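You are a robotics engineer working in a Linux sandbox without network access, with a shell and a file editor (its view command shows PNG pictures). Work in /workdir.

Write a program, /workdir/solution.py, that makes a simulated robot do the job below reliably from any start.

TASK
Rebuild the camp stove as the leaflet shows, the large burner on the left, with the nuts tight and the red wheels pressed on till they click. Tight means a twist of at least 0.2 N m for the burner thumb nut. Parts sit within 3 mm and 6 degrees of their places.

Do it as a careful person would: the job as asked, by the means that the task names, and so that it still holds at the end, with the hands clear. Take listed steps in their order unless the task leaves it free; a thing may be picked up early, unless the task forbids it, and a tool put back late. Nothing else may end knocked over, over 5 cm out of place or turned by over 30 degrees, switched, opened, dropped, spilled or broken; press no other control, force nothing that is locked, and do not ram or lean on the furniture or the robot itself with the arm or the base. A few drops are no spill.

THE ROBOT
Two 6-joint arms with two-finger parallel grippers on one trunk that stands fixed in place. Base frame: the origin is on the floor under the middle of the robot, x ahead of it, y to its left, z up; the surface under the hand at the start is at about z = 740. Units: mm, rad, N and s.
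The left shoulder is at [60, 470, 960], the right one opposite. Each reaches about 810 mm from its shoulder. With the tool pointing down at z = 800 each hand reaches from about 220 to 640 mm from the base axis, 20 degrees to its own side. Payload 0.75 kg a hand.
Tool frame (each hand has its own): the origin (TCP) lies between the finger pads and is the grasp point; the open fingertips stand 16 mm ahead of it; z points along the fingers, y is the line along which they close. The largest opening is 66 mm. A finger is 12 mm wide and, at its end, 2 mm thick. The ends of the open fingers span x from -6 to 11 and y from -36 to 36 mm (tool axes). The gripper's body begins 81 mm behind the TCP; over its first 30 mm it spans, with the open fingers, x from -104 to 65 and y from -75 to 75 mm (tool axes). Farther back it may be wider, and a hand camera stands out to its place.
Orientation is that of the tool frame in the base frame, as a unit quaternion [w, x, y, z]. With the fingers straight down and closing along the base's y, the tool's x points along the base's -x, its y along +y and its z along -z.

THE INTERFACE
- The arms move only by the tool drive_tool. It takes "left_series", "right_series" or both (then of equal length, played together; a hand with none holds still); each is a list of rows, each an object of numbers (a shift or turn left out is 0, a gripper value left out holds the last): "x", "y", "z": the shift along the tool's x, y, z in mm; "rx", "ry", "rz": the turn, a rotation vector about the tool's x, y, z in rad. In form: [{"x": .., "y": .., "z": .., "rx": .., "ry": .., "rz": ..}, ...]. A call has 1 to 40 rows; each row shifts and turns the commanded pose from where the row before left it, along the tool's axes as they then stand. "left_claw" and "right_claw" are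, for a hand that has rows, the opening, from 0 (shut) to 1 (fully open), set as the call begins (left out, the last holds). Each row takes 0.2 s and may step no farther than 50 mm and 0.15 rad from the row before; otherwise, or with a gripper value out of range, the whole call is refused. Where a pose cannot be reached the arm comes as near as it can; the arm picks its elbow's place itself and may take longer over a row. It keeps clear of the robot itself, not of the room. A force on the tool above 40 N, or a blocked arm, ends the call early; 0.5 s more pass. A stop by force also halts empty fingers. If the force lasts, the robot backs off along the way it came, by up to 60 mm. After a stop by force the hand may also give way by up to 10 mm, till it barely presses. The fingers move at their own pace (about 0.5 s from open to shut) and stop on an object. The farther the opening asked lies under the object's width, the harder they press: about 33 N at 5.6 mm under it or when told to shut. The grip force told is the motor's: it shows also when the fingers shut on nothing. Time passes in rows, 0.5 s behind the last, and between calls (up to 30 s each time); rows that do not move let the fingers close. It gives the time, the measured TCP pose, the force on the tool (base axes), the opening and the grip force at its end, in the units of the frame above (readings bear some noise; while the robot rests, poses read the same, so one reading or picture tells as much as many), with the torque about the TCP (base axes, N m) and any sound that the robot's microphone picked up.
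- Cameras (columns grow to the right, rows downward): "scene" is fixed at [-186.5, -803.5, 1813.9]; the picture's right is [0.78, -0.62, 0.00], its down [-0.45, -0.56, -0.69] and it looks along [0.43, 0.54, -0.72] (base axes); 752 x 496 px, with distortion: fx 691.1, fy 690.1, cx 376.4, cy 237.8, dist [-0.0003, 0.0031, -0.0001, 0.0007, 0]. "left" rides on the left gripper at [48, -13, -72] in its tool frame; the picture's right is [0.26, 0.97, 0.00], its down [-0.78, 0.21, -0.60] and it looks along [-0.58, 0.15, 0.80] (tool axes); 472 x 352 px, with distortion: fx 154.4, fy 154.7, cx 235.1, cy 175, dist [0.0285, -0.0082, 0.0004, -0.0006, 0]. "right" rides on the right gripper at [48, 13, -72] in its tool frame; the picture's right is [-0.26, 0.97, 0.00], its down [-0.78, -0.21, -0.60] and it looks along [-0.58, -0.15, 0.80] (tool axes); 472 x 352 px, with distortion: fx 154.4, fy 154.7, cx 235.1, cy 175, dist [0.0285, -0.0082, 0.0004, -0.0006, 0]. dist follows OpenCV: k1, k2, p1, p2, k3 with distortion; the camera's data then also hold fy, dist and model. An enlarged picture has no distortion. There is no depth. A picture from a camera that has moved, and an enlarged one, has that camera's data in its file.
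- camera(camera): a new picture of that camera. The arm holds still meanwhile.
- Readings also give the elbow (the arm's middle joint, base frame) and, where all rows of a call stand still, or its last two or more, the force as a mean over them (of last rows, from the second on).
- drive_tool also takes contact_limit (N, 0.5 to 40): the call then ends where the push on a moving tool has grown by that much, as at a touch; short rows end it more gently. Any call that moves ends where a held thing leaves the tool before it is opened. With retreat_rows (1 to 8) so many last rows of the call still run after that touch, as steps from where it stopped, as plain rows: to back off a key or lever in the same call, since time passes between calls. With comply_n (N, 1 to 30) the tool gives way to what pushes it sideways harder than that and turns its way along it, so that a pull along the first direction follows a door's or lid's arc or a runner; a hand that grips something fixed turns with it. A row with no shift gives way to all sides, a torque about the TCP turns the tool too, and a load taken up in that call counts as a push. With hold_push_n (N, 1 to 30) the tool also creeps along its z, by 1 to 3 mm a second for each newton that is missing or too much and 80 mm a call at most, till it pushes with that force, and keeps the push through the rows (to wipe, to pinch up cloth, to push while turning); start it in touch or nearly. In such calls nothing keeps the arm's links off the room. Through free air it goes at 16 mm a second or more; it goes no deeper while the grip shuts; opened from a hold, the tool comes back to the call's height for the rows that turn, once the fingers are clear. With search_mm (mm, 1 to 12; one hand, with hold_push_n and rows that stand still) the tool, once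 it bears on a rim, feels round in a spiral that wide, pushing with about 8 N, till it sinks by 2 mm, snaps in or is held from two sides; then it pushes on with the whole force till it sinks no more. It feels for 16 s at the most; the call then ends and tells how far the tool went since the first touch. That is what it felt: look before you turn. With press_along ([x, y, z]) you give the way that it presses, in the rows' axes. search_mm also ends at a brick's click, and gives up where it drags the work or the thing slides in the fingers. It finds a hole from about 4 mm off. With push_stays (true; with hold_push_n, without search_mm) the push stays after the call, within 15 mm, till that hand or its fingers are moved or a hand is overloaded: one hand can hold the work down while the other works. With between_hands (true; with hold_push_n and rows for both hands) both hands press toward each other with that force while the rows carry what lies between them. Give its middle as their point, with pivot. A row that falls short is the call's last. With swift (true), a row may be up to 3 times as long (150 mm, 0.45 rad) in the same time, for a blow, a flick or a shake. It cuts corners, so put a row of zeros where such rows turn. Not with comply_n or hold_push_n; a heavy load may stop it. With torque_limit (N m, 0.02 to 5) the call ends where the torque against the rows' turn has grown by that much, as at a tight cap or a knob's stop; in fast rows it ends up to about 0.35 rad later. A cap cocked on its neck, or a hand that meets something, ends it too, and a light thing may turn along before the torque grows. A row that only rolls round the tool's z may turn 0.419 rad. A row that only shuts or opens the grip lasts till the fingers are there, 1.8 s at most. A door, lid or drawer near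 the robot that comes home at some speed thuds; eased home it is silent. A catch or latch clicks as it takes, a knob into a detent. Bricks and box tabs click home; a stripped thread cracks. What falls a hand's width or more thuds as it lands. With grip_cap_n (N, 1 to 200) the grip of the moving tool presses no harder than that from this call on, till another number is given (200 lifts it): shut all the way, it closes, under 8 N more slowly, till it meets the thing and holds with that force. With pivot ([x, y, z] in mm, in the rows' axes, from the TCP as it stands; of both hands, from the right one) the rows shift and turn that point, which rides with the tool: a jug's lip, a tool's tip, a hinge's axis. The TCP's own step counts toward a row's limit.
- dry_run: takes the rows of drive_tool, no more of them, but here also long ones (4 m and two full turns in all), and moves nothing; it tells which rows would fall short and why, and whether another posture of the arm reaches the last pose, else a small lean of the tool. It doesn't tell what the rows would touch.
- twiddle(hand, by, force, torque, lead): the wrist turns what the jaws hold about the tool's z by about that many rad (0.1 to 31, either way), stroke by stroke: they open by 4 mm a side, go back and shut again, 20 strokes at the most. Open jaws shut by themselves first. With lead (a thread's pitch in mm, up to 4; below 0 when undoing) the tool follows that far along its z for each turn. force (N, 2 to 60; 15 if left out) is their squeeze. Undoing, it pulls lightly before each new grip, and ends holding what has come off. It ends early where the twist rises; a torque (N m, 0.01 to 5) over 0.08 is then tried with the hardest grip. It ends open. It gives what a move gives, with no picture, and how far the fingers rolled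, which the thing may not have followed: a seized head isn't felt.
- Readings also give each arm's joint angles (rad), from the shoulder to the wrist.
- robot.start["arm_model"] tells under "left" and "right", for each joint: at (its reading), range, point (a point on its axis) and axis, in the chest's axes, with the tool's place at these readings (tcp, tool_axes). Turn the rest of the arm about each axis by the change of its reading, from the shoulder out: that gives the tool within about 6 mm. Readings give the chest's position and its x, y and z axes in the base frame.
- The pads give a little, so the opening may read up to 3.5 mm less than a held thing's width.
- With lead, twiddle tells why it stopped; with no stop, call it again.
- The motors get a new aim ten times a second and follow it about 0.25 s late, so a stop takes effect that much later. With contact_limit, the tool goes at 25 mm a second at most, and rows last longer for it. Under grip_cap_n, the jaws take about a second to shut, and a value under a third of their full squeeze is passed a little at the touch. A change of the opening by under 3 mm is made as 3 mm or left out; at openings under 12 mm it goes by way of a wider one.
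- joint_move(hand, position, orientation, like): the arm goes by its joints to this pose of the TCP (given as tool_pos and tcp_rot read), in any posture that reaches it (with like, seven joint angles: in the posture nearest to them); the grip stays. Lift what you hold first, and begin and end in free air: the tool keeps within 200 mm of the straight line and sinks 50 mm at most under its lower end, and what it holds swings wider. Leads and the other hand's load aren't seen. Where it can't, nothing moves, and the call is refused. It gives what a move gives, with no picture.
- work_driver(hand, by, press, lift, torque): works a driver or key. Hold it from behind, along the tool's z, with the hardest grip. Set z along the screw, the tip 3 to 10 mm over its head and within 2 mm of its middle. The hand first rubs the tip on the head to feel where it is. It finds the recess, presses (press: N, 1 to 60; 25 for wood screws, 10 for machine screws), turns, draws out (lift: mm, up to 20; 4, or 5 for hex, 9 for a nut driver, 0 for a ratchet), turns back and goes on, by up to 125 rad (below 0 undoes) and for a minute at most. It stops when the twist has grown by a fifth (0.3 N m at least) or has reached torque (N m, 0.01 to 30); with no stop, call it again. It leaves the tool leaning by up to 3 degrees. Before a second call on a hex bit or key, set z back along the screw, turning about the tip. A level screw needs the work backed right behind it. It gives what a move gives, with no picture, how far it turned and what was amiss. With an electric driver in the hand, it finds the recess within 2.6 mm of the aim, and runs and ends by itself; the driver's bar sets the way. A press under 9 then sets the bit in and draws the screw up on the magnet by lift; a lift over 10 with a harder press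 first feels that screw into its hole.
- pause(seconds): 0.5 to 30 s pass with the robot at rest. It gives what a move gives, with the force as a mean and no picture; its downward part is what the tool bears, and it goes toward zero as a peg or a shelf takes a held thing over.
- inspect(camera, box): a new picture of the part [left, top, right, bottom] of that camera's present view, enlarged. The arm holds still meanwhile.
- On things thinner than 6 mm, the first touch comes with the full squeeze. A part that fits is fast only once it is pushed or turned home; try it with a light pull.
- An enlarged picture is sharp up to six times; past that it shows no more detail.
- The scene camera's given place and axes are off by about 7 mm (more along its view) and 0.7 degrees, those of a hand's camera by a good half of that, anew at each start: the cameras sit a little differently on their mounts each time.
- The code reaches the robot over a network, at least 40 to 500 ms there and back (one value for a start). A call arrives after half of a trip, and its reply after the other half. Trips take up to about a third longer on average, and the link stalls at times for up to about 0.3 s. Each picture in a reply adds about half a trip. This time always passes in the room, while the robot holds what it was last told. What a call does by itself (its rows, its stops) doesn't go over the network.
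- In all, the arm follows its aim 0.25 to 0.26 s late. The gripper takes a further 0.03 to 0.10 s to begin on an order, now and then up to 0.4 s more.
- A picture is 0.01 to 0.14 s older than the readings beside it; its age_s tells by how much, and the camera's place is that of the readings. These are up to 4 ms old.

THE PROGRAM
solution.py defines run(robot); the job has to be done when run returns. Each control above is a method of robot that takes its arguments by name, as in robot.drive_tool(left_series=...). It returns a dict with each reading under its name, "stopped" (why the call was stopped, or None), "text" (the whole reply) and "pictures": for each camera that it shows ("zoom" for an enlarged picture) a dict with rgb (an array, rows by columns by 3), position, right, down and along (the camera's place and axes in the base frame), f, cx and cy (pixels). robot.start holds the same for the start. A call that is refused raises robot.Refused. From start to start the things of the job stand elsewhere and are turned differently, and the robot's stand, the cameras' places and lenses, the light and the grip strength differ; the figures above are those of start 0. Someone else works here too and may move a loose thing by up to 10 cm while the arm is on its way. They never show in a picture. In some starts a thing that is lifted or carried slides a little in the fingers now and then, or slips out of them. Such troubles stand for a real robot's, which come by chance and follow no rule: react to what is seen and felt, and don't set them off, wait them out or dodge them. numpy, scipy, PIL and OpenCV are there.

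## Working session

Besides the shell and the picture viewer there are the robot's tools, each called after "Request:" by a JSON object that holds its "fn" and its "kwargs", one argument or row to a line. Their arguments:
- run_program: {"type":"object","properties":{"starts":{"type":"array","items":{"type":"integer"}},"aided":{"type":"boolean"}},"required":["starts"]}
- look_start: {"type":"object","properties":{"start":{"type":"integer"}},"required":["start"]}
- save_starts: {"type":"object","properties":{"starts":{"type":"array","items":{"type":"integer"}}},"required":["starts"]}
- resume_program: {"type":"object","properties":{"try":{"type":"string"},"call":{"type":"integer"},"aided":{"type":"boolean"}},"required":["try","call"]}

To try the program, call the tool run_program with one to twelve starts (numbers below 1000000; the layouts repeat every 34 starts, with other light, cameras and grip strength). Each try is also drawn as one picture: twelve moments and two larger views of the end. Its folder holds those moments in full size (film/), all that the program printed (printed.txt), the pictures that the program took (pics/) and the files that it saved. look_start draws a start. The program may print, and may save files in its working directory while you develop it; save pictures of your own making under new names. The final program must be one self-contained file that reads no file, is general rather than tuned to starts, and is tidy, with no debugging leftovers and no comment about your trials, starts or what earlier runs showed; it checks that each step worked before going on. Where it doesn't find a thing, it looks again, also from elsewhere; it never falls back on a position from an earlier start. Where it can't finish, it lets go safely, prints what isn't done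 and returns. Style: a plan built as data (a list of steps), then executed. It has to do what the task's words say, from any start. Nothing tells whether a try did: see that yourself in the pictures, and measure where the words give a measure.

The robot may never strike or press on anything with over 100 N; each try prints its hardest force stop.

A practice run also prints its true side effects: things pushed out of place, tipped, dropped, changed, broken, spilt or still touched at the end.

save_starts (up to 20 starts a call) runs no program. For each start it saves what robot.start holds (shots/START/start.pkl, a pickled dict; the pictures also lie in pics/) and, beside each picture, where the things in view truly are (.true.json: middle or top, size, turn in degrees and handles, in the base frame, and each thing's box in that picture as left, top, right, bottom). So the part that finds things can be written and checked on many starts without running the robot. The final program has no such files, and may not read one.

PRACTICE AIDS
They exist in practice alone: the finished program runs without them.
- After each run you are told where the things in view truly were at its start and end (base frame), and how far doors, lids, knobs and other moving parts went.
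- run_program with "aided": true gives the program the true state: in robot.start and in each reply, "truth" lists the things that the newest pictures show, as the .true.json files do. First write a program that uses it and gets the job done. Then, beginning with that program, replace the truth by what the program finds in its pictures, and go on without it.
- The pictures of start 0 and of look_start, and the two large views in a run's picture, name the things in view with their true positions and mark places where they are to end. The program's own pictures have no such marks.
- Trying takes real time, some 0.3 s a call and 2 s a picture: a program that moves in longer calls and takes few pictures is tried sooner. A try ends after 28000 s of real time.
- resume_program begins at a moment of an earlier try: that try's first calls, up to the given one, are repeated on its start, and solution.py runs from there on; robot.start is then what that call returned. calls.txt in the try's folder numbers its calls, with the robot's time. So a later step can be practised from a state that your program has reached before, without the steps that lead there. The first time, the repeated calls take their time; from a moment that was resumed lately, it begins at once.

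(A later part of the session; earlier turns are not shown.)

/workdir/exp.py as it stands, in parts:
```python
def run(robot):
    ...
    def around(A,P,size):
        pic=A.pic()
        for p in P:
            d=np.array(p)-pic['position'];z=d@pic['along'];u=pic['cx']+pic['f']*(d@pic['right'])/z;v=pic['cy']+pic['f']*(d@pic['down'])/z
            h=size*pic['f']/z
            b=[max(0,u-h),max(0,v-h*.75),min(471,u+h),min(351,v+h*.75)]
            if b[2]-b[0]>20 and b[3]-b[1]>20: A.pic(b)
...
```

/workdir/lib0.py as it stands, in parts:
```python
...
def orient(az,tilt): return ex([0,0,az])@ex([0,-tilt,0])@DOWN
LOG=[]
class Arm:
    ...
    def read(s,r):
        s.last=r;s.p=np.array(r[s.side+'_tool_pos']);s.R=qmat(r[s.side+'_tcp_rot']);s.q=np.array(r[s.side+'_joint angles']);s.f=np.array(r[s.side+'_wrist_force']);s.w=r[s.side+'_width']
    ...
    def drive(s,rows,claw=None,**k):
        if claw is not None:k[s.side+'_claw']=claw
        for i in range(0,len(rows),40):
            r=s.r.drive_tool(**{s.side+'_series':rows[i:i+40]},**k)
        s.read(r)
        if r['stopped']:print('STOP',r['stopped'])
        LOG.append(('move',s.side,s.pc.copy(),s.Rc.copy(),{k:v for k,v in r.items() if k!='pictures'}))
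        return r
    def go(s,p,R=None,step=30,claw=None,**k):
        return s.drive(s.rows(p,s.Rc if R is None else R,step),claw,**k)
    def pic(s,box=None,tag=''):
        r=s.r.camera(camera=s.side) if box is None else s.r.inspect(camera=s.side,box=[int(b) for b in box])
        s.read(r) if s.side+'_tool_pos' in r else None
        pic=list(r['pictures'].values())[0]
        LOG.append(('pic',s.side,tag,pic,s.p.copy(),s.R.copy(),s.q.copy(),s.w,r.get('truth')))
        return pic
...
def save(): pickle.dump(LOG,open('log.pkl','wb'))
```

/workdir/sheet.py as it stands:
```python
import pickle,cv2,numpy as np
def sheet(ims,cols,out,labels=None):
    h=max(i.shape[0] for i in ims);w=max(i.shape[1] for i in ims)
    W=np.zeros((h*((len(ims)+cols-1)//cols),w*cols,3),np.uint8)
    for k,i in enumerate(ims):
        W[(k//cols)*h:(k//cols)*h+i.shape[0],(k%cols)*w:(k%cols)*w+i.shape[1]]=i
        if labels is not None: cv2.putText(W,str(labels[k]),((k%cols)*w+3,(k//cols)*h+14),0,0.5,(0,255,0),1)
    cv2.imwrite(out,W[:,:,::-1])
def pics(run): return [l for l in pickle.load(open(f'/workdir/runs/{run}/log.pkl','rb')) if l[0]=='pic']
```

View /tmp/a.png

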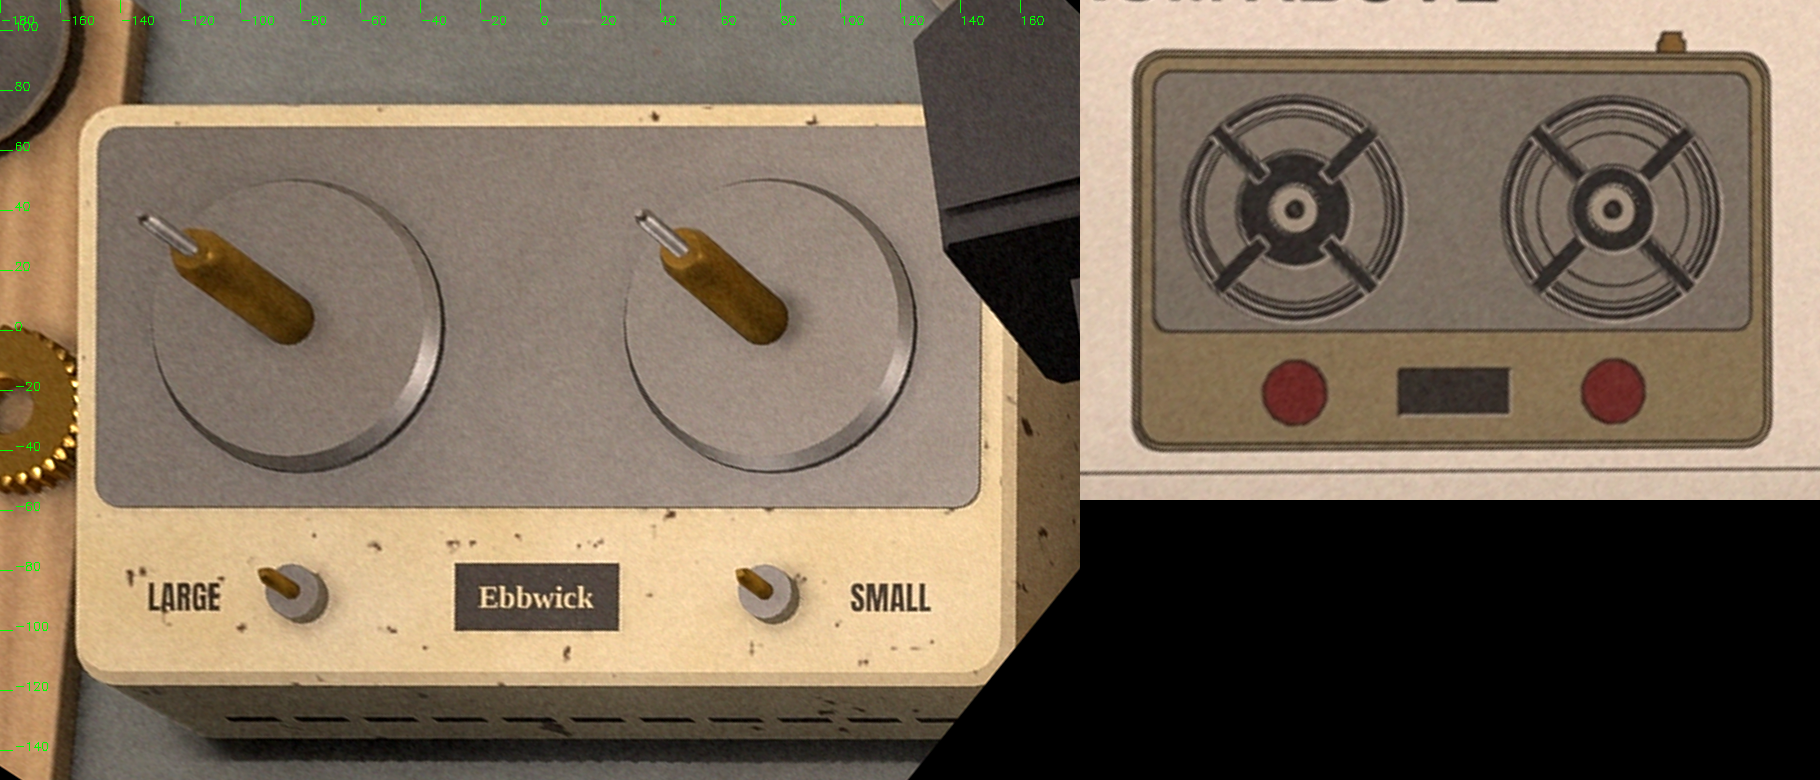

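```bash
mkdir -p /workdir/src; cd /workdir; cat > src/a_geo.py <<'E'
import cv2
import numpy as np
from scipy.spatial.transform import Rotation

UP = np.array([0.0, 0.0, 1.0])


# ---------------------------------------------------------------- geometry

def turn(vector):
    """Rotation matrix of a rotation vector."""
    return cv2.Rodrigues(np.asarray(vector, float))[0]


def turn_vector(matrix):
    return Rotation.from_matrix(matrix).as_rotvec()


def unit(v):
    v = np.asarray(v, float)
    return v / (np.linalg.norm(v, axis=-1, keepdims=True) + 1e-12)


def length(v):
    return float(np.linalg.norm(v))


def wrap(angle, period=2 * np.pi):
    return (angle + period / 2) % period - period / 2


def frame(rotation=None, origin=(0, 0, 0)):
    """A 4 x 4 pose."""
    pose = np.eye(4)
    if rotation is not None:
        pose[:3, :3] = rotation
    pose[:3, 3] = origin
    return pose


def inverse(pose):
    return frame(pose[:3, :3].T, -pose[:3, :3].T @ pose[:3, 3])


def place(pose, points):
    return np.asarray(points, float) @ pose[:3, :3].T + pose[:3, 3]


def shifted(pose, shift):
    return frame(pose[:3, :3], pose[:3, 3] + shift)


def nudged(pose, step):
    """The pose after a shift and a turn along its own axes."""
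    return pose @ frame(turn(step[3:]), step[:3])


def step_between(a, b):
    """Shift and turn, along the axes of a, that lead from pose a to pose b."""
    d = inverse(a) @ b
    return np.r_[d[:3, 3], turn_vector(d[:3, :3])]


def shortest_turn(a, b):
    """The smallest rotation that takes direction a to direction b."""
    axis = np.cross(a, b)
    return turn(unit(axis) * np.arctan2(length(axis), a @ b))


def angle_between(a, b):
    return float(np.arctan2(length(np.cross(a, b)), a @ b))


def yaw_of(pose):
    return float(np.arctan2(pose[1, 0], pose[0, 0]))


def upright(origin, yaw=0.0):
    return frame(turn([0, 0, yaw]), origin)
E
cat > src/b_view.py <<'E'


# ---------------------------------------------------------------- pictures and outline fitting

class View:
    """A picture with its lens and the pose of its camera."""

    def __init__(self, picture, pose=None):
        self.rgb = picture["rgb"]
        self.height, self.width = self.rgb.shape[:2]
        self.f = np.array([picture["f"], picture.get("fy", picture["f"])])
        self.middle = np.array([picture["cx"], picture["cy"]])
        self.dist = np.asarray(picture.get("dist", np.zeros(5)), float)
        axes = np.array([picture["right"], picture["down"], picture["along"]]).T
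        self.told = frame(Rotation.from_matrix(axes).as_matrix(), picture["position"])
        self.pose = self.told if pose is None else pose
        self.free = np.ones((self.height, self.width), np.uint8)
        self.tones = cv2.GaussianBlur(np.sqrt(self.rgb.astype(np.float32) + 4), (0, 0), 0.7)
        grain = cv2.Sobel(self.tones, cv2.CV_32F, 1, 0, scale=0.125)
        self.grain = max(float(np.percentile(np.linalg.norm(grain, axis=2), 30)), 0.01)

    def pixels(self, points):
        """Pixels of points given in the camera's frame."""
        depth = np.maximum(points[..., 2], 1e-3)
        x, y = np.clip(points[..., 0] / depth, -2.2, 2.2), np.clip(points[..., 1] / depth, -2.2, 2.2)
        k1, k2, p1, p2, _ = self.dist
        r2 = np.minimum(x * x + y * y, 4.5)
        gain = 1 + k1 * r2 + k2 * r2 * r2
        u = x * gain + 2 * p1 * x * y + p2 * (r2 + 2 * x * x)
        v = y * gain + p1 * (r2 + 2 * y * y) + 2 * p2 * x * y
        return np.stack([u, v], -1) * self.f + self.middle

    def project(self, points):
        return self.pixels(place(inverse(self.pose), points))

    def shows(self, uv, border=3):
        """Which pixels lie in the picture and are not covered."""
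        u, v = np.rint(uv[..., 0]).astype(int), np.rint(uv[..., 1]).astype(int)
        inside = (u >= border) & (v >= border) & (u < self.width - border) & (v < self.height - border)
        return inside & (self.free[np.clip(v, 0, self.height - 1), np.clip(u, 0, self.width - 1)] > 0)

    def cover(self, points, margin=3):
        """Blank out what lies behind a convex body, given by points in the camera's frame."""
        points = points[points[:, 2] > 3]
        if len(points) > 2:
            hull = cv2.convexHull(np.rint(self.pixels(points)).astype(np.int32))
            cv2.fillConvexPoly(self.free, hull, 0)
            cv2.polylines(self.free, [hull], True, 0, max(1, int(2 * margin)))

    def edges(self, uv, normal, reach, keep=4):
        """Offsets and weights of the clearest edges along each normal."""
        steps = np.arange(-np.ceil(reach) - 1, np.ceil(reach) + 1.01, 0.5)
        along = normal[:, ::-1] * [-1, 1]
        lines = []
        for side in (-1.5, 0.0, 1.5):
            at = (uv + side * along)[:, None] + steps[None, :, None] * normal[:, None]
            at = at.astype(np.float32)
            lines.append(cv2.remap(self.tones, at[..., 0], at[..., 1], cv2.INTER_CUBIC,
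                                   borderMode=cv2.BORDER_REPLICATE))
        mean = sum(lines) / 3
        slope = np.linalg.norm(mean[:, 2:] - mean[:, :-2], axis=2)
        sideways = np.linalg.norm(lines[2] - lines[0], axis=2)[:, 2:-2] / 3
        before, peak, after = slope[:, :-2], slope[:, 1:-1], slope[:, 2:]
        offset = steps[2:-2] + 0.25 * (before - after) / np.minimum(before - 2 * peak + after, -1e-6)
        clear = np.maximum(peak - 1.5 * sideways - 1.5 * self.grain, 0) * (peak > before) * (peak >= after)
        clear = clear * self.shows(at[:, 2:-2] - 1.5 * along[:, None], 1)
        best = np.argsort(-clear, axis=1)[:, :keep]
        clear = np.take_along_axis(clear, best, 1)
        return np.take_along_axis(offset, best, 1), clear / (clear + 0.08 + 2 * self.grain)


def trace(view, shape, pose):
    """The visible outline of a shape at a pose in the camera's frame: points, pixels and normals."""
    points, tangents, weights = shape.outline(inverse(pose)[:3, 3])
    seen = place(pose, points)
    uv = view.pixels(seen)
    along = unit(view.pixels(place(pose, points + 0.05 * tangents)) - uv)
    keep = view.shows(uv) & (seen[:, 2] > 10)
    return points[keep], uv[keep], along[keep][:, ::-1] * [1, -1], weights[keep]


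class Fit:
    """Result of fitting a shape: pose in the camera's frame, share of the outline found, covariance."""

    def __init__(self, pose, score=0.0, count=0, cov=None):
        self.pose, self.score, self.count, self.cov = pose, score, count, cov


def fit(view, shape, guess, spread, blur=4.0, anchor=None):
    """Fit a shape's outline to the edges of a picture.

    spread says how far (mm and rad, along the shape's axes) the pose may lie from the anchor;
    blur is the distance in pixels over which edges attract at first.
    """
    pose, anchor = guess, guess if anchor is None else anchor
    prior = np.diag(1 / np.asarray(spread, float) ** 2)
    probes = np.array([0.1, 0.1, 0.1, 0.001, 0.001, 0.001])
    for sigma in np.r_[np.geomspace(blur, 0.7, max(2, int(np.log(blur / 0.7) / 0.35) + 1)), 0.7]:
        points, uv, normal, weights = trace(view, shape, pose)
        if len(points) < 12:
            return Fit(guess)
        offset, clear = view.edges(uv, normal, 2.5 * sigma + 1)
        jacobian = np.stack([((view.pixels(place(nudged(pose, step), points)) - uv) * normal).sum(1)
                             for step in np.diag(probes)], 1) / probes
        astray, step = step_between(anchor, pose), np.zeros(6)
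        for _ in range(4):
            miss = offset - (jacobian @ step)[:, None]
            pull = clear * np.exp(-0.5 * (miss / sigma) ** 2)
            share = weights[:, None] * pull / (pull.sum(1, keepdims=True) + 0.1) / (2 * sigma ** 2)
            normal_matrix = (jacobian.T * share.sum(1)) @ jacobian + prior
            step = np.linalg.solve(normal_matrix, jacobian.T @ (share * offset).sum(1) - prior @ astray)
        pose = nudged(pose, step)
    found = (clear * np.exp(-0.5 * (miss / 1.0) ** 2)).max(1)
    return Fit(pose, float(found @ weights / weights.sum()), len(points), np.linalg.inv(normal_matrix))


# ---------------------------------------------------------------- shapes

class Lathe:
    """A turned body: its (radius, height) profile, and a weight for the edge at each corner."""

    GRID = 4

    def __init__(self, profile, at=(0, 0, 0), pitch=2.5):
        profile = np.array(profile, float)
        self.at, self.profile, self.pitch = np.array(at, float), profile, pitch
        self.radius, self.top = profile[:, 0].max(), profile[:, 1].max()
        self.solid = np.zeros((int(self.top * self.GRID) + 3, int(self.radius * self.GRID) + 3), np.uint8)
        cv2.fillPoly(self.solid, [np.rint(profile[:, :2] * self.GRID * 16).astype(np.int32)], 1, shift=4)
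        self.solid = cv2.erode(self.solid, np.ones((3, 3), np.uint8))
        rings = []
        for radius, height, weight in profile:
            if weight > 0:
                a = np.linspace(0, 2 * np.pi, max(16, int(2 * np.pi * radius / pitch)), endpoint=False)
                rings.append(np.c_[radius * np.cos(a), radius * np.sin(a), height + 0 * a,
                                   -np.sin(a), np.cos(a), 0 * a, weight + 0 * a])
        self.rings = np.vstack(rings)

    def curves(self, eye):
        rows = [self.rings]
        eye = eye - self.at
        for (r0, z0, _), (r1, z1, _) in zip(self.profile[:-1], self.profile[1:]):
            if abs(r0 - r1) < 0.01 and z1 - z0 > 6 and length(eye[:2]) > 1.5 * r0:
                z = np.linspace(z0 + 1, z1 - 1, int((z1 - z0) / self.pitch) + 1)
                for side in (-1, 1):
                    a = np.arctan2(eye[1], eye[0]) + side * np.arccos(r0 / length(eye[:2]))
                    rows.append(np.c_[r0 * np.cos(a) + 0 * z, r0 * np.sin(a) + 0 * z, z,
                                      0 * z, 0 * z, 1 + 0 * z, 1 + 0 * z])
        rows = np.vstack(rows)
        return rows[:, :3] + self.at, rows[:, 3:6], rows[:, 6]

    def hides(self, points, eye):
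        """Which points this body hides from the eye."""
        start, way = points - self.at, unit(eye - points)
        rise = np.where(np.abs(way[:, 2]) < 1e-3, 1e-3, way[:, 2])
        ends = np.sort(np.c_[-start[:, 2], self.top - start[:, 2]] / rise[:, None], axis=1)
        nearest = -(start[:, :2] * way[:, :2]).sum(1) / np.maximum((way[:, :2] ** 2).sum(1), 1e-6)
        chord = self.radius / np.maximum(np.linalg.norm(way[:, :2], axis=1), 1e-3)
        first = np.maximum(np.maximum(ends[:, 0], nearest - chord), 0.3)
        last = np.maximum(np.minimum(ends[:, 1], nearest + chord), first)
        far = first[:, None] + (last - first)[:, None] * np.linspace(0, 1, 20) ** 1.5
        ray = start[:, None] + far[..., None] * way[:, None]
        row = np.clip(np.rint(ray[..., 2] * self.GRID), -1, self.solid.shape[0] - 1).astype(int)
        column = np.minimum(np.rint(np.hypot(ray[..., 0], ray[..., 1]) * self.GRID), self.solid.shape[1] - 1)
        return self.solid[row, column.astype(int)].any(1)


class Lines:
    """Straight edges, given as (from, to) pairs; they hide nothing."""

    def __init__(self, segments, weight=1.0, pitch=4.0):
        rows = []
        for a, b in np.array(segments, float):
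            count = max(1, int(length(b - a) / pitch))
            along = (np.arange(count)[:, None] + 0.5) / count
            rows.append(np.c_[a + along * (b - a), np.tile(unit(b - a), (count, 1))])
        self.rows, self.weight = np.vstack(rows), weight

    def curves(self, eye):
        return self.rows[:, :3], self.rows[:, 3:], np.full(len(self.rows), self.weight)

    def hides(self, points, eye):
        return np.zeros(len(points), bool)


class Shape:
    """Bodies whose edges are sought, and further bodies that only hide them."""

    def __init__(self, bodies, screens=()):
        self.bodies, self.screens = list(bodies), list(screens)

    def outline(self, eye):
        points, tangents, weights = (np.concatenate(c) for c in zip(*(b.curves(eye) for b in self.bodies)))
        seen = np.ones(len(points), bool)
        for body in self.bodies + self.screens:
            seen[seen] = ~body.hides(points[seen], eye)
        return points[seen], tangents[seen], weights[seen]


def rounded_box(x0, x1, y0, y1, corner, z):
    """Edges of a level rectangle with rounded corners."""
    points = []
    for k, (x, y) in enumerate([(x1 - corner, y1 - corner), (x0 + corner, y1 - corner),
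                                (x0 + corner, y0 + corner), (x1 - corner, y0 + corner)]):
        for a in (k + np.linspace(0, 1, 5 if corner else 1)) * np.pi / 2:
            points.append((x + corner * np.cos(a), y + corner * np.sin(a), z))
    return list(zip(points, points[1:] + points[:1]))
E
cat > dev.py <<'E'
import glob,pickle,json
for _f in sorted(glob.glob('/workdir/src/[ab]_*.py')): exec(compile(open(_f).read(),_f,'exec'))
from sheet import sheet,pics
np.set_printoptions(suppress=True,linewidth=200,precision=2)
def draw(view,shape,pose,k=2,im=None,col=(0,255,0),gam=0.7):
    if im is None:
        im=cv2.resize(((view.rgb/255.)**gam*255).astype(np.uint8),None,fx=k,fy=k,interpolation=cv2.INTER_CUBIC)
        m=cv2.resize(view.free,None,fx=k,fy=k,interpolation=cv2.INTER_NEAREST)==0
        im[m,2]=im[m,2]//2+90
    _,uv,_,_=trace(view,shape,pose)
    for u,v in (uv+0.5)*k-0.5:
        im[int(round(v)),int(round(u))]=col
    return im
E
cat > cal1.py <<'E'
from dev import *
D=dict(dx=150,dy0=-62,dy1=68,dc=8,lx=28,ly0=-102,ly1=-79,lz=0,bx=160,by0=-121,by1=78,bz=-4,bc=14,pr1=46.5,pr2=49.5,ph=5,ph2=2,postr=9.5,posth=38,postc=42,postr2=6.5,studr=3.2,studh=60,sy=-90.5,sr=10,sh=4,spr=3,sph=15,sph2=18)
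def stove(D):
    g=type('o',(),D)
    B=[Lines(rounded_box(-g.dx,g.dx,g.dy0,g.dy1,g.dc,0)),Lines(rounded_box(-g.lx,g.lx,g.ly0,g.ly1,0,g.lz),pitch=3),Lines(rounded_box(-g.bx,g.bx,g.by0,g.by1,g.bc,g.bz),0.5)]
    for x in (-80,80):
        B.append(Lathe([(0,0,0),(g.pr2,0,.7),(g.pr2,g.ph2,0.5),(g.pr1,g.ph,1),(g.postr,g.ph,1),(g.postr,g.posth,.5),(g.postr2,g.postc,.3),(g.studr,g.postc,.5),(g.studr,g.studh-2,.5),(g.studr-1.5,g.studh,.3),(0,g.studh,0)],(x,0,0)))
        B.append(Lathe([(0,0,0),(g.sr,0,.5),(g.sr,g.sh,1),(g.spr,g.sh,1),(g.spr,g.sph,.5),(g.spr-1.5,g.sph2,.5),(0,g.sph2,0)],(x,g.sy,0)))
    return Shape(B)
def fingers(width):
    out=[]
    for s in (-1,1):
        w=width/2
        P=[(x,s*(w+y),z) for z,xs,ys in [(16,(-6,6),(0,2)),(-50,(-26,26),(0,22)),(-80,(-26,26),(0,24))] for x in xs for y in ys]
        out.append(np.array(P,float))
    return out
def mkview(l):
    v=View(l[3]);T=frame(l[5],l[4]);c=inverse(v.told)@T
    for F in fingers(l[7]): v.cover(place(c,F),3*v.f[0]/154)
    v.tool=T;v.q=l[6];v.side=l[1]
    return v
def search(v,S,g):
    best=None
    for rx in (-.06,0,.06):
        for ry in (-.06,0,.06):
            f=fit(v,S,frame(turn([rx,ry,0]))@g,[10,10,10,.05,.05,.05],blur=5*v.f[0]/154)
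            if best is None or f.score*f.count**.3>best.score*best.count**.3:best=f
    return best
if __name__=='__main__':
    W=upright([448+17,68,785],np.radians(-89))
    A=pics('005_start0');B=pics('006_start0')
    S=stove(D);ims=[];V=[]
    for l in A[:18]+B[:13]+B[13:14]:
        v=mkview(l)
        if v.f[0]<160 or not V: f=search(v,S,inverse(v.told)@W)
        else:
            pv,pf=V[-1];f=fit(v,S,inverse(v.told)@pv.told@pf.pose,[3,3,3,.02,.02,.02],blur=v.f[0]/154*2)
        V.append((v,f));e=step_between(v.told,W@inverse(f.pose))
        print(len(V)-1,int(v.f[0]),round(f.score,2),f.count,e[:3],np.degrees(e[3:]))
        ims.append(draw(v,S,f.pose,1))
    pickle.dump([(l,f.pose,f.score) for l,(v,f) in zip(A[:18]+B[:14],V)],open('/tmp/cal1.pkl','wb'))
    sheet([ims[i] for i in [1,3,5,7,9,11,13,17,19,20,22,24]],4,'/tmp/a.png')
E
time python3 cal1.py
```

```text
0 154 0.67 932 [ 2.03 -1.55  1.36] [0.1  1.3  0.03]
1 311 0.71 546 [ 4.14 -2.3   1.05] [-0.1   0.53  0.17]
2 154 0.66 845 [ 2.86 -1.87  1.62] [-0.1   1.05 -0.09]
3 311 0.7 495 [ 6.18 -0.46  1.75] [ 0.42 -0.08 -0.15]
4 154 0.59 714 [3.84 2.18 0.44] [ 1.25  0.64 -0.69]
5 311 0.57 589 [1.   0.26 1.39] [ 0.95  1.62 -0.64]
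6 154 0.7 862 [-2.38  0.14  3.51] [-0.1   2.09 -0.04]
7 311 0.7 516 [-0.53  0.71  3.06] [ 0.04  1.23 -0.02]
8 154 0.66 1267 [ 6.4  -0.31  0.27] [ 1.23  0.1  -1.11]
9 311 0.65 1124 [ 5.2  -0.39  0.19] [ 1.35  0.38 -0.88]
10 154 0.64 828 [ 2.83 -3.85  2.06] [0.14 0.99 0.1 ]
11 311 0.68 458 [ 1.26 -1.95  4.05] [0.87 1.39 0.3 ]
12 154 0.72 510 [ 5.21 -2.77  1.78] [0.28 0.69 0.1 ]
13 311 0.71 365 [ 3.6  -0.86  1.8 ] [0.84 1.36 0.04]
14 154 0.67 509 [ 5.07 -2.58  2.44] [0.44 0.65 0.13]
15 311 0.62 386 [ 3.88 -2.04  1.96] [0.62 1.17 0.16]
16 154 0.72 1117 [-0.13 -1.67  4.3 ] [-0.63  1.45 -0.03]
17 311 0.7 1004 [-0.18 -1.9   3.92] [-0.6   1.44 -0.17]
18 154 0.64 1179 [ 0.38 -3.69  3.54] [-1.11  1.05  0.14]
19 839 0.52 325 [ 1.61 -2.16  2.49] [-0.67  0.47  0.36]
20 528 0.69 331 [ 0.95 -2.84  3.77] [-0.68  0.78 -0.01]
21 154 0.72 1325 [ 1.65 -0.44  4.1 ] [ 0.03  1.63 -0.21]
22 271 0.69 1342 [ 1.67 -1.36  4.08] [-0.2   1.46 -0.25]
23 154 0.6 911 [ 2.37 -1.17  3.11] [ 1.38  1.04 -0.32]
24 921 0.38 212 [-1.03 -2.01 -1.23] [0.75 1.89 0.07]
25 154 0.61 823 [ 1.32 -2.73  3.11] [-0.53  1.28 -0.2 ]
26 1291 0.54 215 [ 3.64 -1.67  4.7 ] [-0.16  0.6  -0.13]
27 154 0.57 1012 [-4.47  2.15  6.03] [-0.88 -2.18  2.41]
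28 263 0.61 1012 [-2.18  3.71  6.1 ] [-0.63 -2.43  2.17]
29 263 0.61 1005 [-2.43  3.95  6.96] [-0.53 -2.46  2.17]
30 263 0.61 1006 [-2.25  3.95  6.28] [-0.6  -2.47  2.18]
31 154 0.9 24 [ 0.82  1.05 -0.34] [-0.18  0.59 -0.28]
real	0m13.267s
user	0m13.103s
sys	0m0.272s
```

View /tmp/a.png

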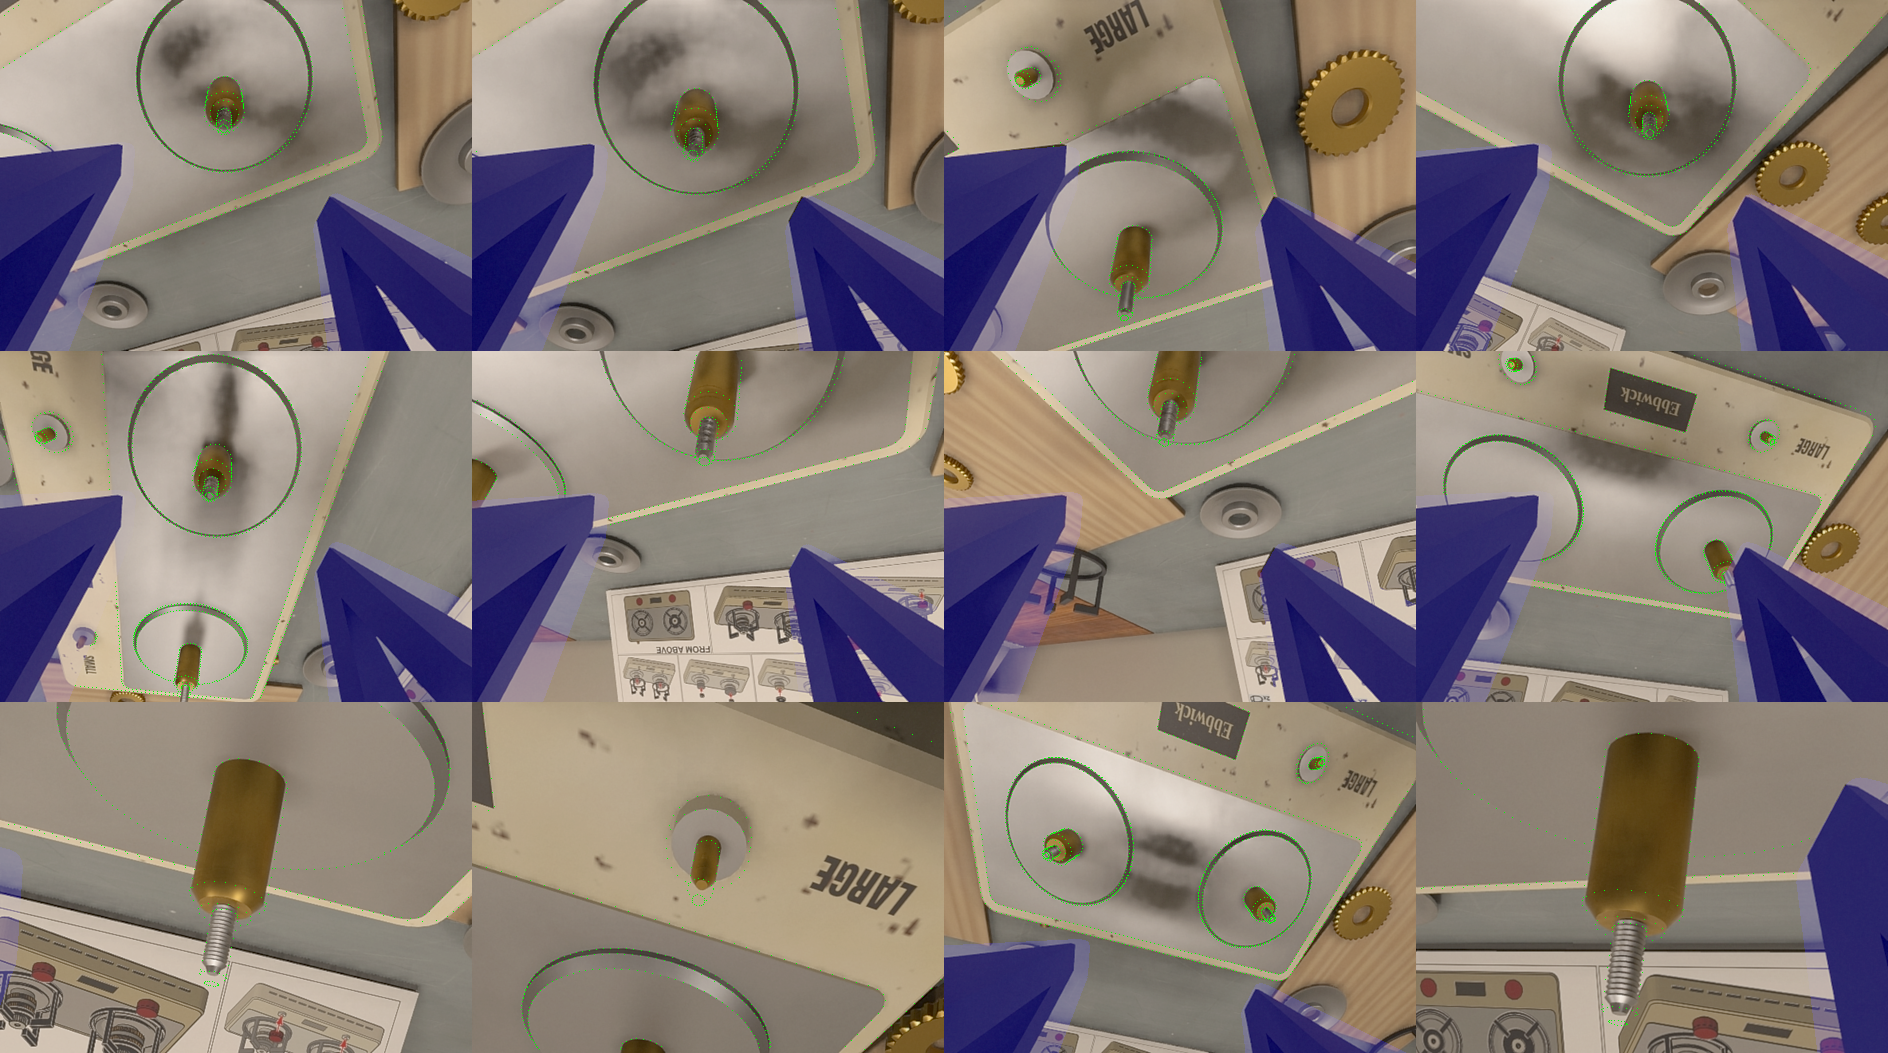

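```bash
cd /workdir; cat > ba.py <<'E'
from dev import *
def allcurves(S,eye): return [np.concatenate(c) for c in zip(*(b.curves(eye) for b in S.bodies))]
def bundle(make,D,views,poses,sigmas,fixed=(),pprior=(20,20,20,.2,.2,.2),dprior=2.0,verbose=True):
    keys=[k for k in D if k not in fixed];D=dict(D);poses=list(poses);n=len(keys);D0=dict(D)
    for sig in sigmas:
        S=make(D);SP=[make({**D,k:D[k]+1e-5}) for k in keys]
        H=np.eye(n)/dprior**2;g=-np.array([D[k]-D0[k] for k in keys])/dprior**2;back=[];sc=[]
        for v,T in zip(views,poses):
            eye=inverse(T)[:3,3];P,Tn,W=allcurves(S,eye)
            m=np.ones(len(P),bool)
            for b in S.bodies+S.screens: m[m]=~b.hides(P[m],eye)
            X=place(T,P);uv=v.pixels(X);m&=v.shows(uv)&(X[:,2]>10)
            al=unit(v.pixels(place(T,P+.05*Tn))-uv)[m];N=al[:,::-1]*[1,-1];uv=uv[m]
            s=max(0.6,sig*v.f[0]/np.median(X[m,2]))
            off,cl=v.edges(uv,N,2.5*s+1)
            pr=np.array([.1,.1,.1,.001,.001,.001])
            Jp=np.stack([((v.pixels(place(nudged(T,st),P[m]))-uv)*N).sum(1) for st in np.diag(pr)],1)/pr
            Jd=[]
            for S2 in SP:
                P2=allcurves(S2,eye)[0]
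                Jd.append(((v.pixels(place(T,P2[m]))-uv)*N).sum(1)/1e-5 if len(P2)==len(P) else np.zeros(m.sum()))
            Jd=np.stack(Jd,1)
            pull=cl*np.exp(-.5*(off/s)**2);sh=W[m,None]*pull/(pull.sum(1,keepdims=True)+.1)/(2*s*s)
            w=sh.sum(1);b=(sh*off).sum(1);sc.append(pull.max(1).mean())
            A=(Jp.T*w)@Jp+np.diag(1/np.array(pprior)**2);B=(Jp.T*w)@Jd;Ai=np.linalg.inv(A)
            H+=(Jd.T*w)@Jd-B.T@Ai@B;g+=Jd.T@b-B.T@Ai@Jp.T@b;back.append((Ai,B,Jp.T@b))
        d=np.linalg.solve(H,g)
        for k,x in zip(keys,d):D[k]+=x
        poses=[nudged(T,Ai@(gp-B@d)) for T,(Ai,B,gp) in zip(poses,back)]
    if verbose: print(np.mean(sc).round(3),{k:round(float(x),2) for k,x in D.items()})
    return D,poses
E
cat > cal2.py <<'E'
from cal1 import *
from ba import bundle
C=pickle.load(open('/tmp/cal1.pkl','rb'))[:31]
V=[mkview(c[0]) for c in C];T=[c[1] for c in C]
D.update(studh=58.3,sph=13,sph2=15.3,posth=38.6,postc=41.3,by0=-119.5,ph=5.01,sh=4.01,dx=150.01,bx=160.01,lx=28.01)
D2,T=bundle(stove,D,V,T,[1]*5+[.6]*8+[.3]*10)
D2,T=bundle(stove,D2,V,T,[.2]*10)
pickle.dump((D2,T),open('/tmp/cal2.pkl','wb'))
S=stove(D2)
W=upright([448+17,68,785],np.radians(-89))
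for i,(v,t) in enumerate(zip(V,T)):
    e=step_between(v.told,W@inverse(t));f=fit(v,S,t,[1,1,1,.01,.01,.01],1.0);print(i,int(v.f[0]),round(f.score,2),e[:3],np.degrees(e[3:]))
sheet([draw(V[i],S,T[i],2) for i in [19,20,24,26]],2,'/tmp/a.png')
E
time python3 cal2.py
```

```text
0.694 {'dx': 150.2, 'dy0': -60.12, 'dy1': 68.22, 'dc': 8.16, 'lx': 27.78, 'ly0': -101.35, 'ly1': -78.67, 'lz': -0.05, 'bx': 159.98, 'by0': -118.03, 'by1': 77.71, 'bz': -3.13, 'bc': 13.72, 'pr1': 45.95, 'pr2': 48.87, 'ph': 5.3, 'ph2': 2.52, 'postr': 8.75, 'posth': 37.59, 'postc': 40.82, 'postr2': 6.52, 'studr': 2.9, 'studh': 57.4, 'sy': -89.99, 'sr': 8.89, 'sh': 3.73, 'spr': 2.8, 'sph': 12.31, 'sph2': 14.74}
0.685 {'dx': 150.22, 'dy0': -60.16, 'dy1': 68.24, 'dc': 8.17, 'lx': 27.79, 'ly0': -101.35, 'ly1': -78.68, 'lz': -0.02, 'bx': 160.03, 'by0': -118.04, 'by1': 77.76, 'bz': -3.21, 'bc': 13.67, 'pr1': 45.94, 'pr2': 48.87, 'ph': 5.36, 'ph2': 2.52, 'postr': 8.78, 'posth': 37.37, 'postc': 40.79, 'postr2': 6.52, 'studr': 2.9, 'studh': 57.35, 'sy': -89.99, 'sr': 8.9, 'sh': 3.8, 'spr': 2.83, 'sph': 12.4, 'sph2': 14.83}
0 154 0.82 [2.26 0.22 2.45] [ 0.55  1.33 -0.05]
1 311 0.85 [ 2.36 -0.69  2.87] [ 0.43  1.23 -0.07]
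2 154 0.81 [2.55 0.01 2.47] [ 0.42  1.21 -0.08]
3 311 0.83 [ 2.55 -0.55  3.  ] [ 0.45  1.2  -0.07]
4 154 0.74 [2.45 0.14 2.54] [ 0.45  1.18 -0.07]
5 311 0.76 [ 2.27 -0.2   2.71] [ 0.61  1.21 -0.11]
6 154 0.79 [-0.48 -0.56  3.55] [-0.44  1.33 -0.05]
7 311 0.81 [-0.79 -0.38  3.97] [-0.28  1.37 -0.07]
8 154 0.74 [ 4.32 -1.89  0.62] [ 0.81  0.69 -0.67]
9 311 0.81 [ 4.22 -2.25  1.11] [ 0.86  0.63 -0.62]
10 154 0.75 [ 2.68 -1.99  3.2 ] [0.63 0.99 0.16]
11 311 0.83 [ 2.68 -3.    3.09] [0.42 0.98 0.13]
12 154 0.78 [ 4.44 -2.46  3.46] [0.38 1.05 0.07]
13 311 0.82 [ 4.04 -2.94  3.98] [0.38 1.11 0.1 ]
14 154 0.76 [ 4.39 -2.4   3.7 ] [0.48 1.   0.1 ]
15 311 0.77 [ 4.11 -2.61  3.98] [0.49 1.08 0.12]
16 154 0.82 [0.37 0.19 4.74] [-0.36  1.35 -0.04]
17 311 0.87 [-0.36  0.43  4.51] [-0.21  1.45 -0.06]
18 154 0.72 [-0.01 -2.53  4.76] [-0.88  1.03  0.25]
19 839 0.64 [-0.35 -2.24  5.15] [-0.6   1.08  0.17]
20 528 0.76 [-0.29 -1.29  5.57] [-0.27  1.06  0.22]
21 154 0.82 [ 1.62 -1.44  3.89] [-0.32  1.57 -0.21]
22 271 0.87 [ 1.18 -1.2   4.32] [-0.21  1.54 -0.22]
23 154 0.7 [ 2.45 -0.27  3.6 ] [ 1.44  1.06 -0.12]
24 921 0.51 [ 1.57 -2.18  3.63] [0.71 1.17 0.03]
25 154 0.66 [ 3.45 -1.4   5.  ] [-0.39  0.91  0.07]
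26 1291 0.56 [ 3.03 -1.01  5.88] [-0.12  0.91  0.15]
27 154 0.63 [-6.35 -3.5   6.51] [-1.52 -1.74  2.14]
28 263 0.72 [-5.49 -2.41  8.1 ] [-1.22 -1.96  2.12]
29 263 0.72 [-5.7  -2.5   8.35] [-1.21 -1.97  2.12]
30 263 0.71 [-5.57 -2.51  8.32] [-1.22 -1.99  2.1 ]
real	0m29.003s
user	0m36.721s
sys	0m0.164s
```

View /tmp/a.png

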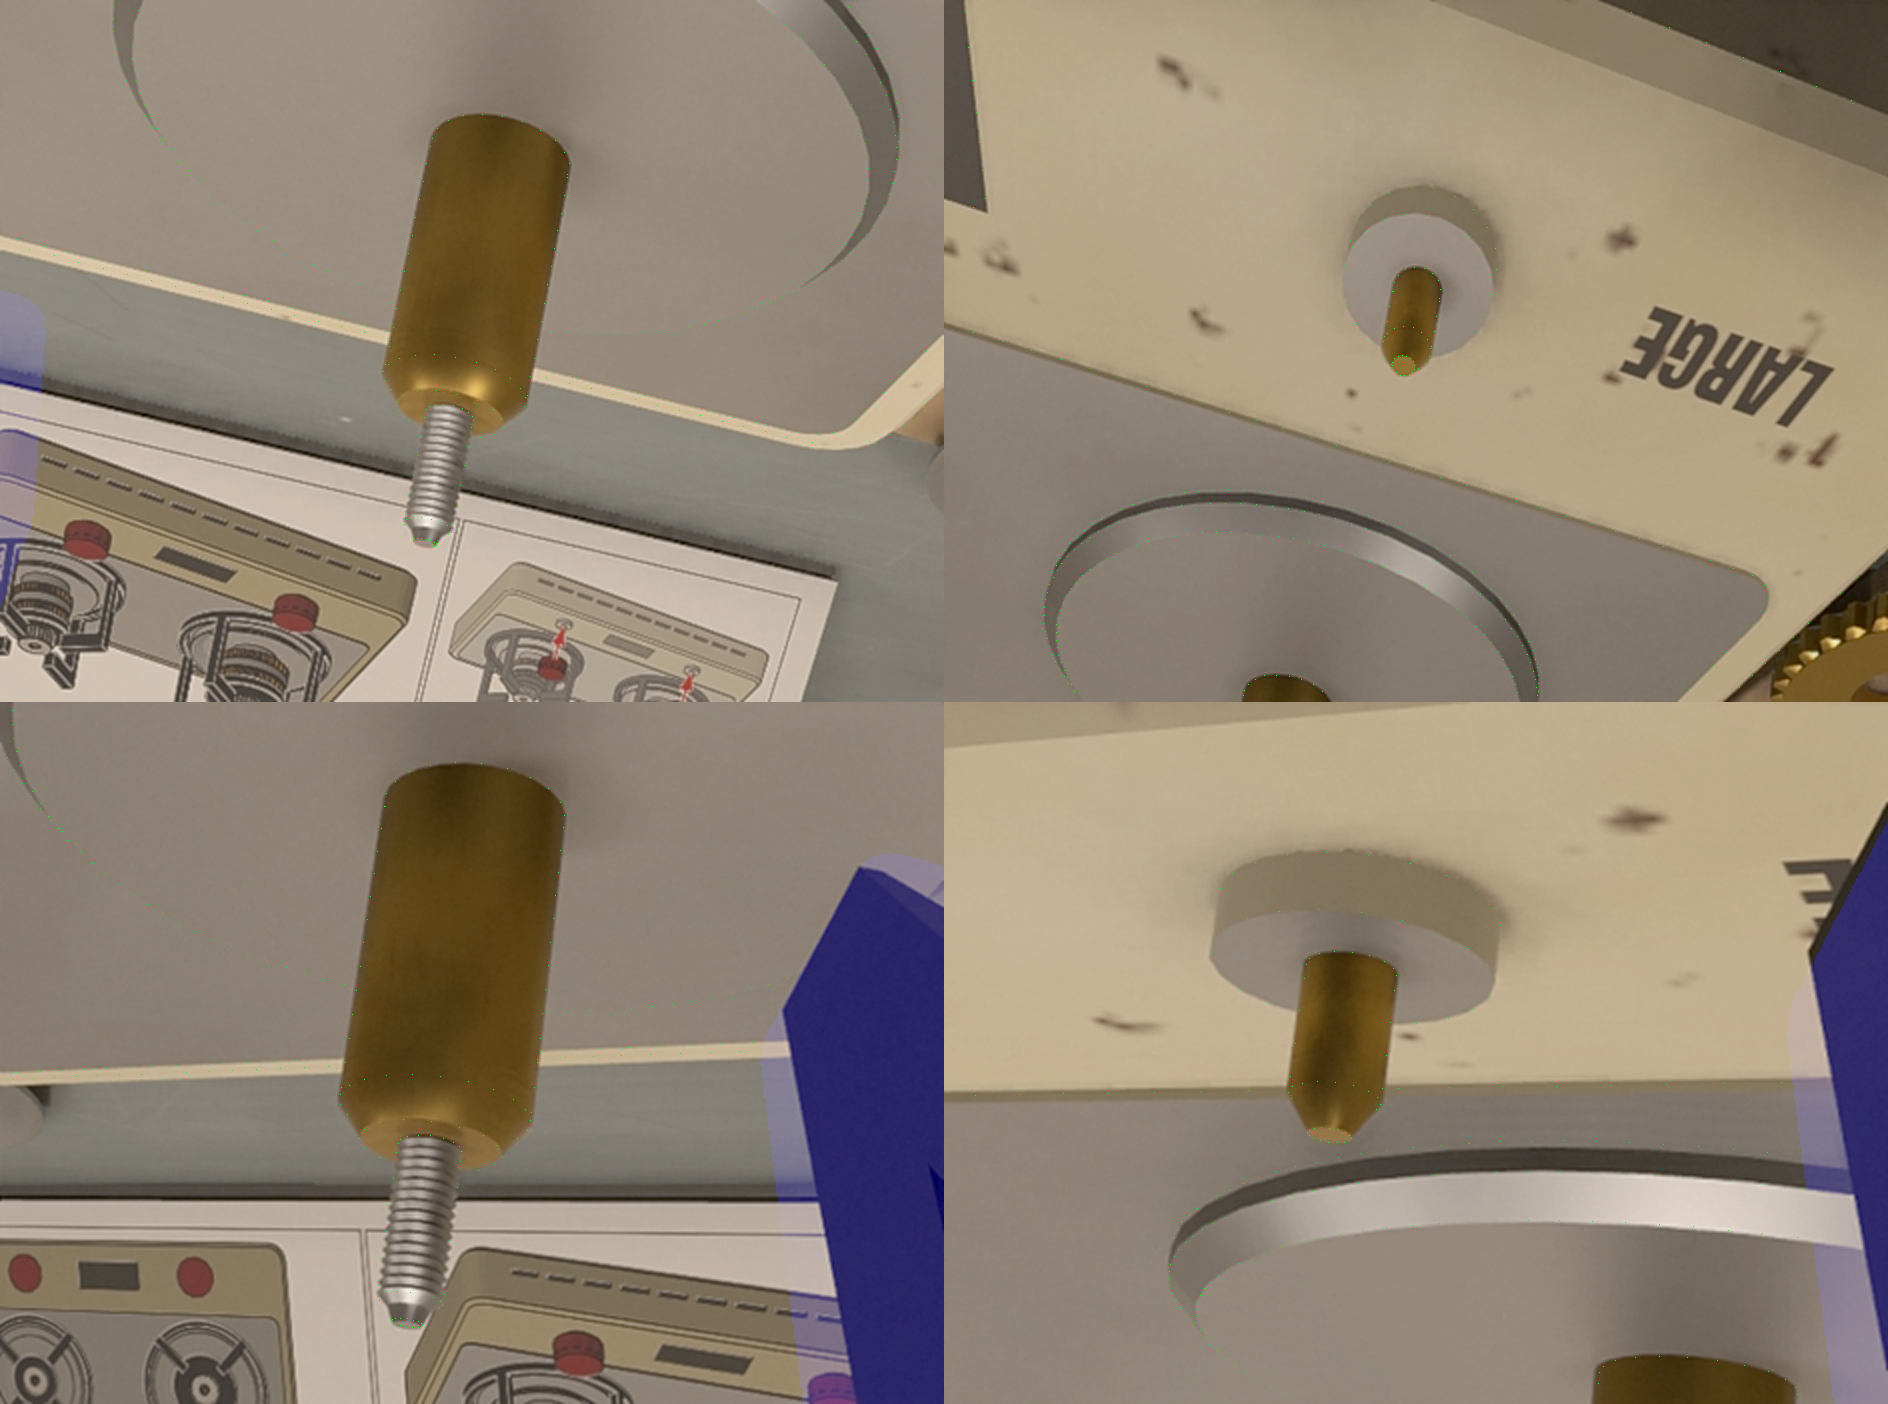

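```bash
cd /workdir; cat > exp.py <<'E'
def run(robot):
    A={s:Arm(robot,s) for s in ('left','right')}
    b=np.array([t for t in robot.start['truth'] if t['name']=='stove body'][0]['centre'])
    LOG.append(('start',{k:v for k,v in robot.start.items() if k!='pictures'}))
    rng=np.random.default_rng(1)
    for s,sg in (('left',1),('right',-1)): A[s].go([300,sg*450,1020],orient(0,0))
    for s,sg in (('left',1),('right',-1)):
        a=A[s];S=np.array([60,sg*470,960.]);n=0
        a.drive([{}]*2,claw=0.6)
        while n<34:
            p=np.array([rng.uniform(230,680),sg*rng.uniform(-150,420),rng.uniform(900,1030)])
            to=b-p
            if np.linalg.norm(to[:2])>330: continue
            az0=np.arctan2(p[1]-S[1],p[0]-S[0])
            az=az0+rng.uniform(-1.3,1.3);t=rng.uniform(0,0.7)
            R=orient(az,t);w=p-200*R[:,2]
            if not 250<np.linalg.norm(w-S)<590: continue
            cam=p+R@[48,0,-72];d=R.T@(b+[0,0,-5]-cam);d/=np.linalg.norm(d)
            if not(-0.55<d[0]<0.1 and abs(d[1])<0.6):continue
            a.go(p,R,step=45)
            mid=rng.uniform(-15,15,3);a.go(p+mid);n+=1
            a.pic()
        a.go([300,sg*450,1020],orient(0,0))
    save()
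E
cat lib0.py exp.py > solution.py
```

```text
(no output)
```

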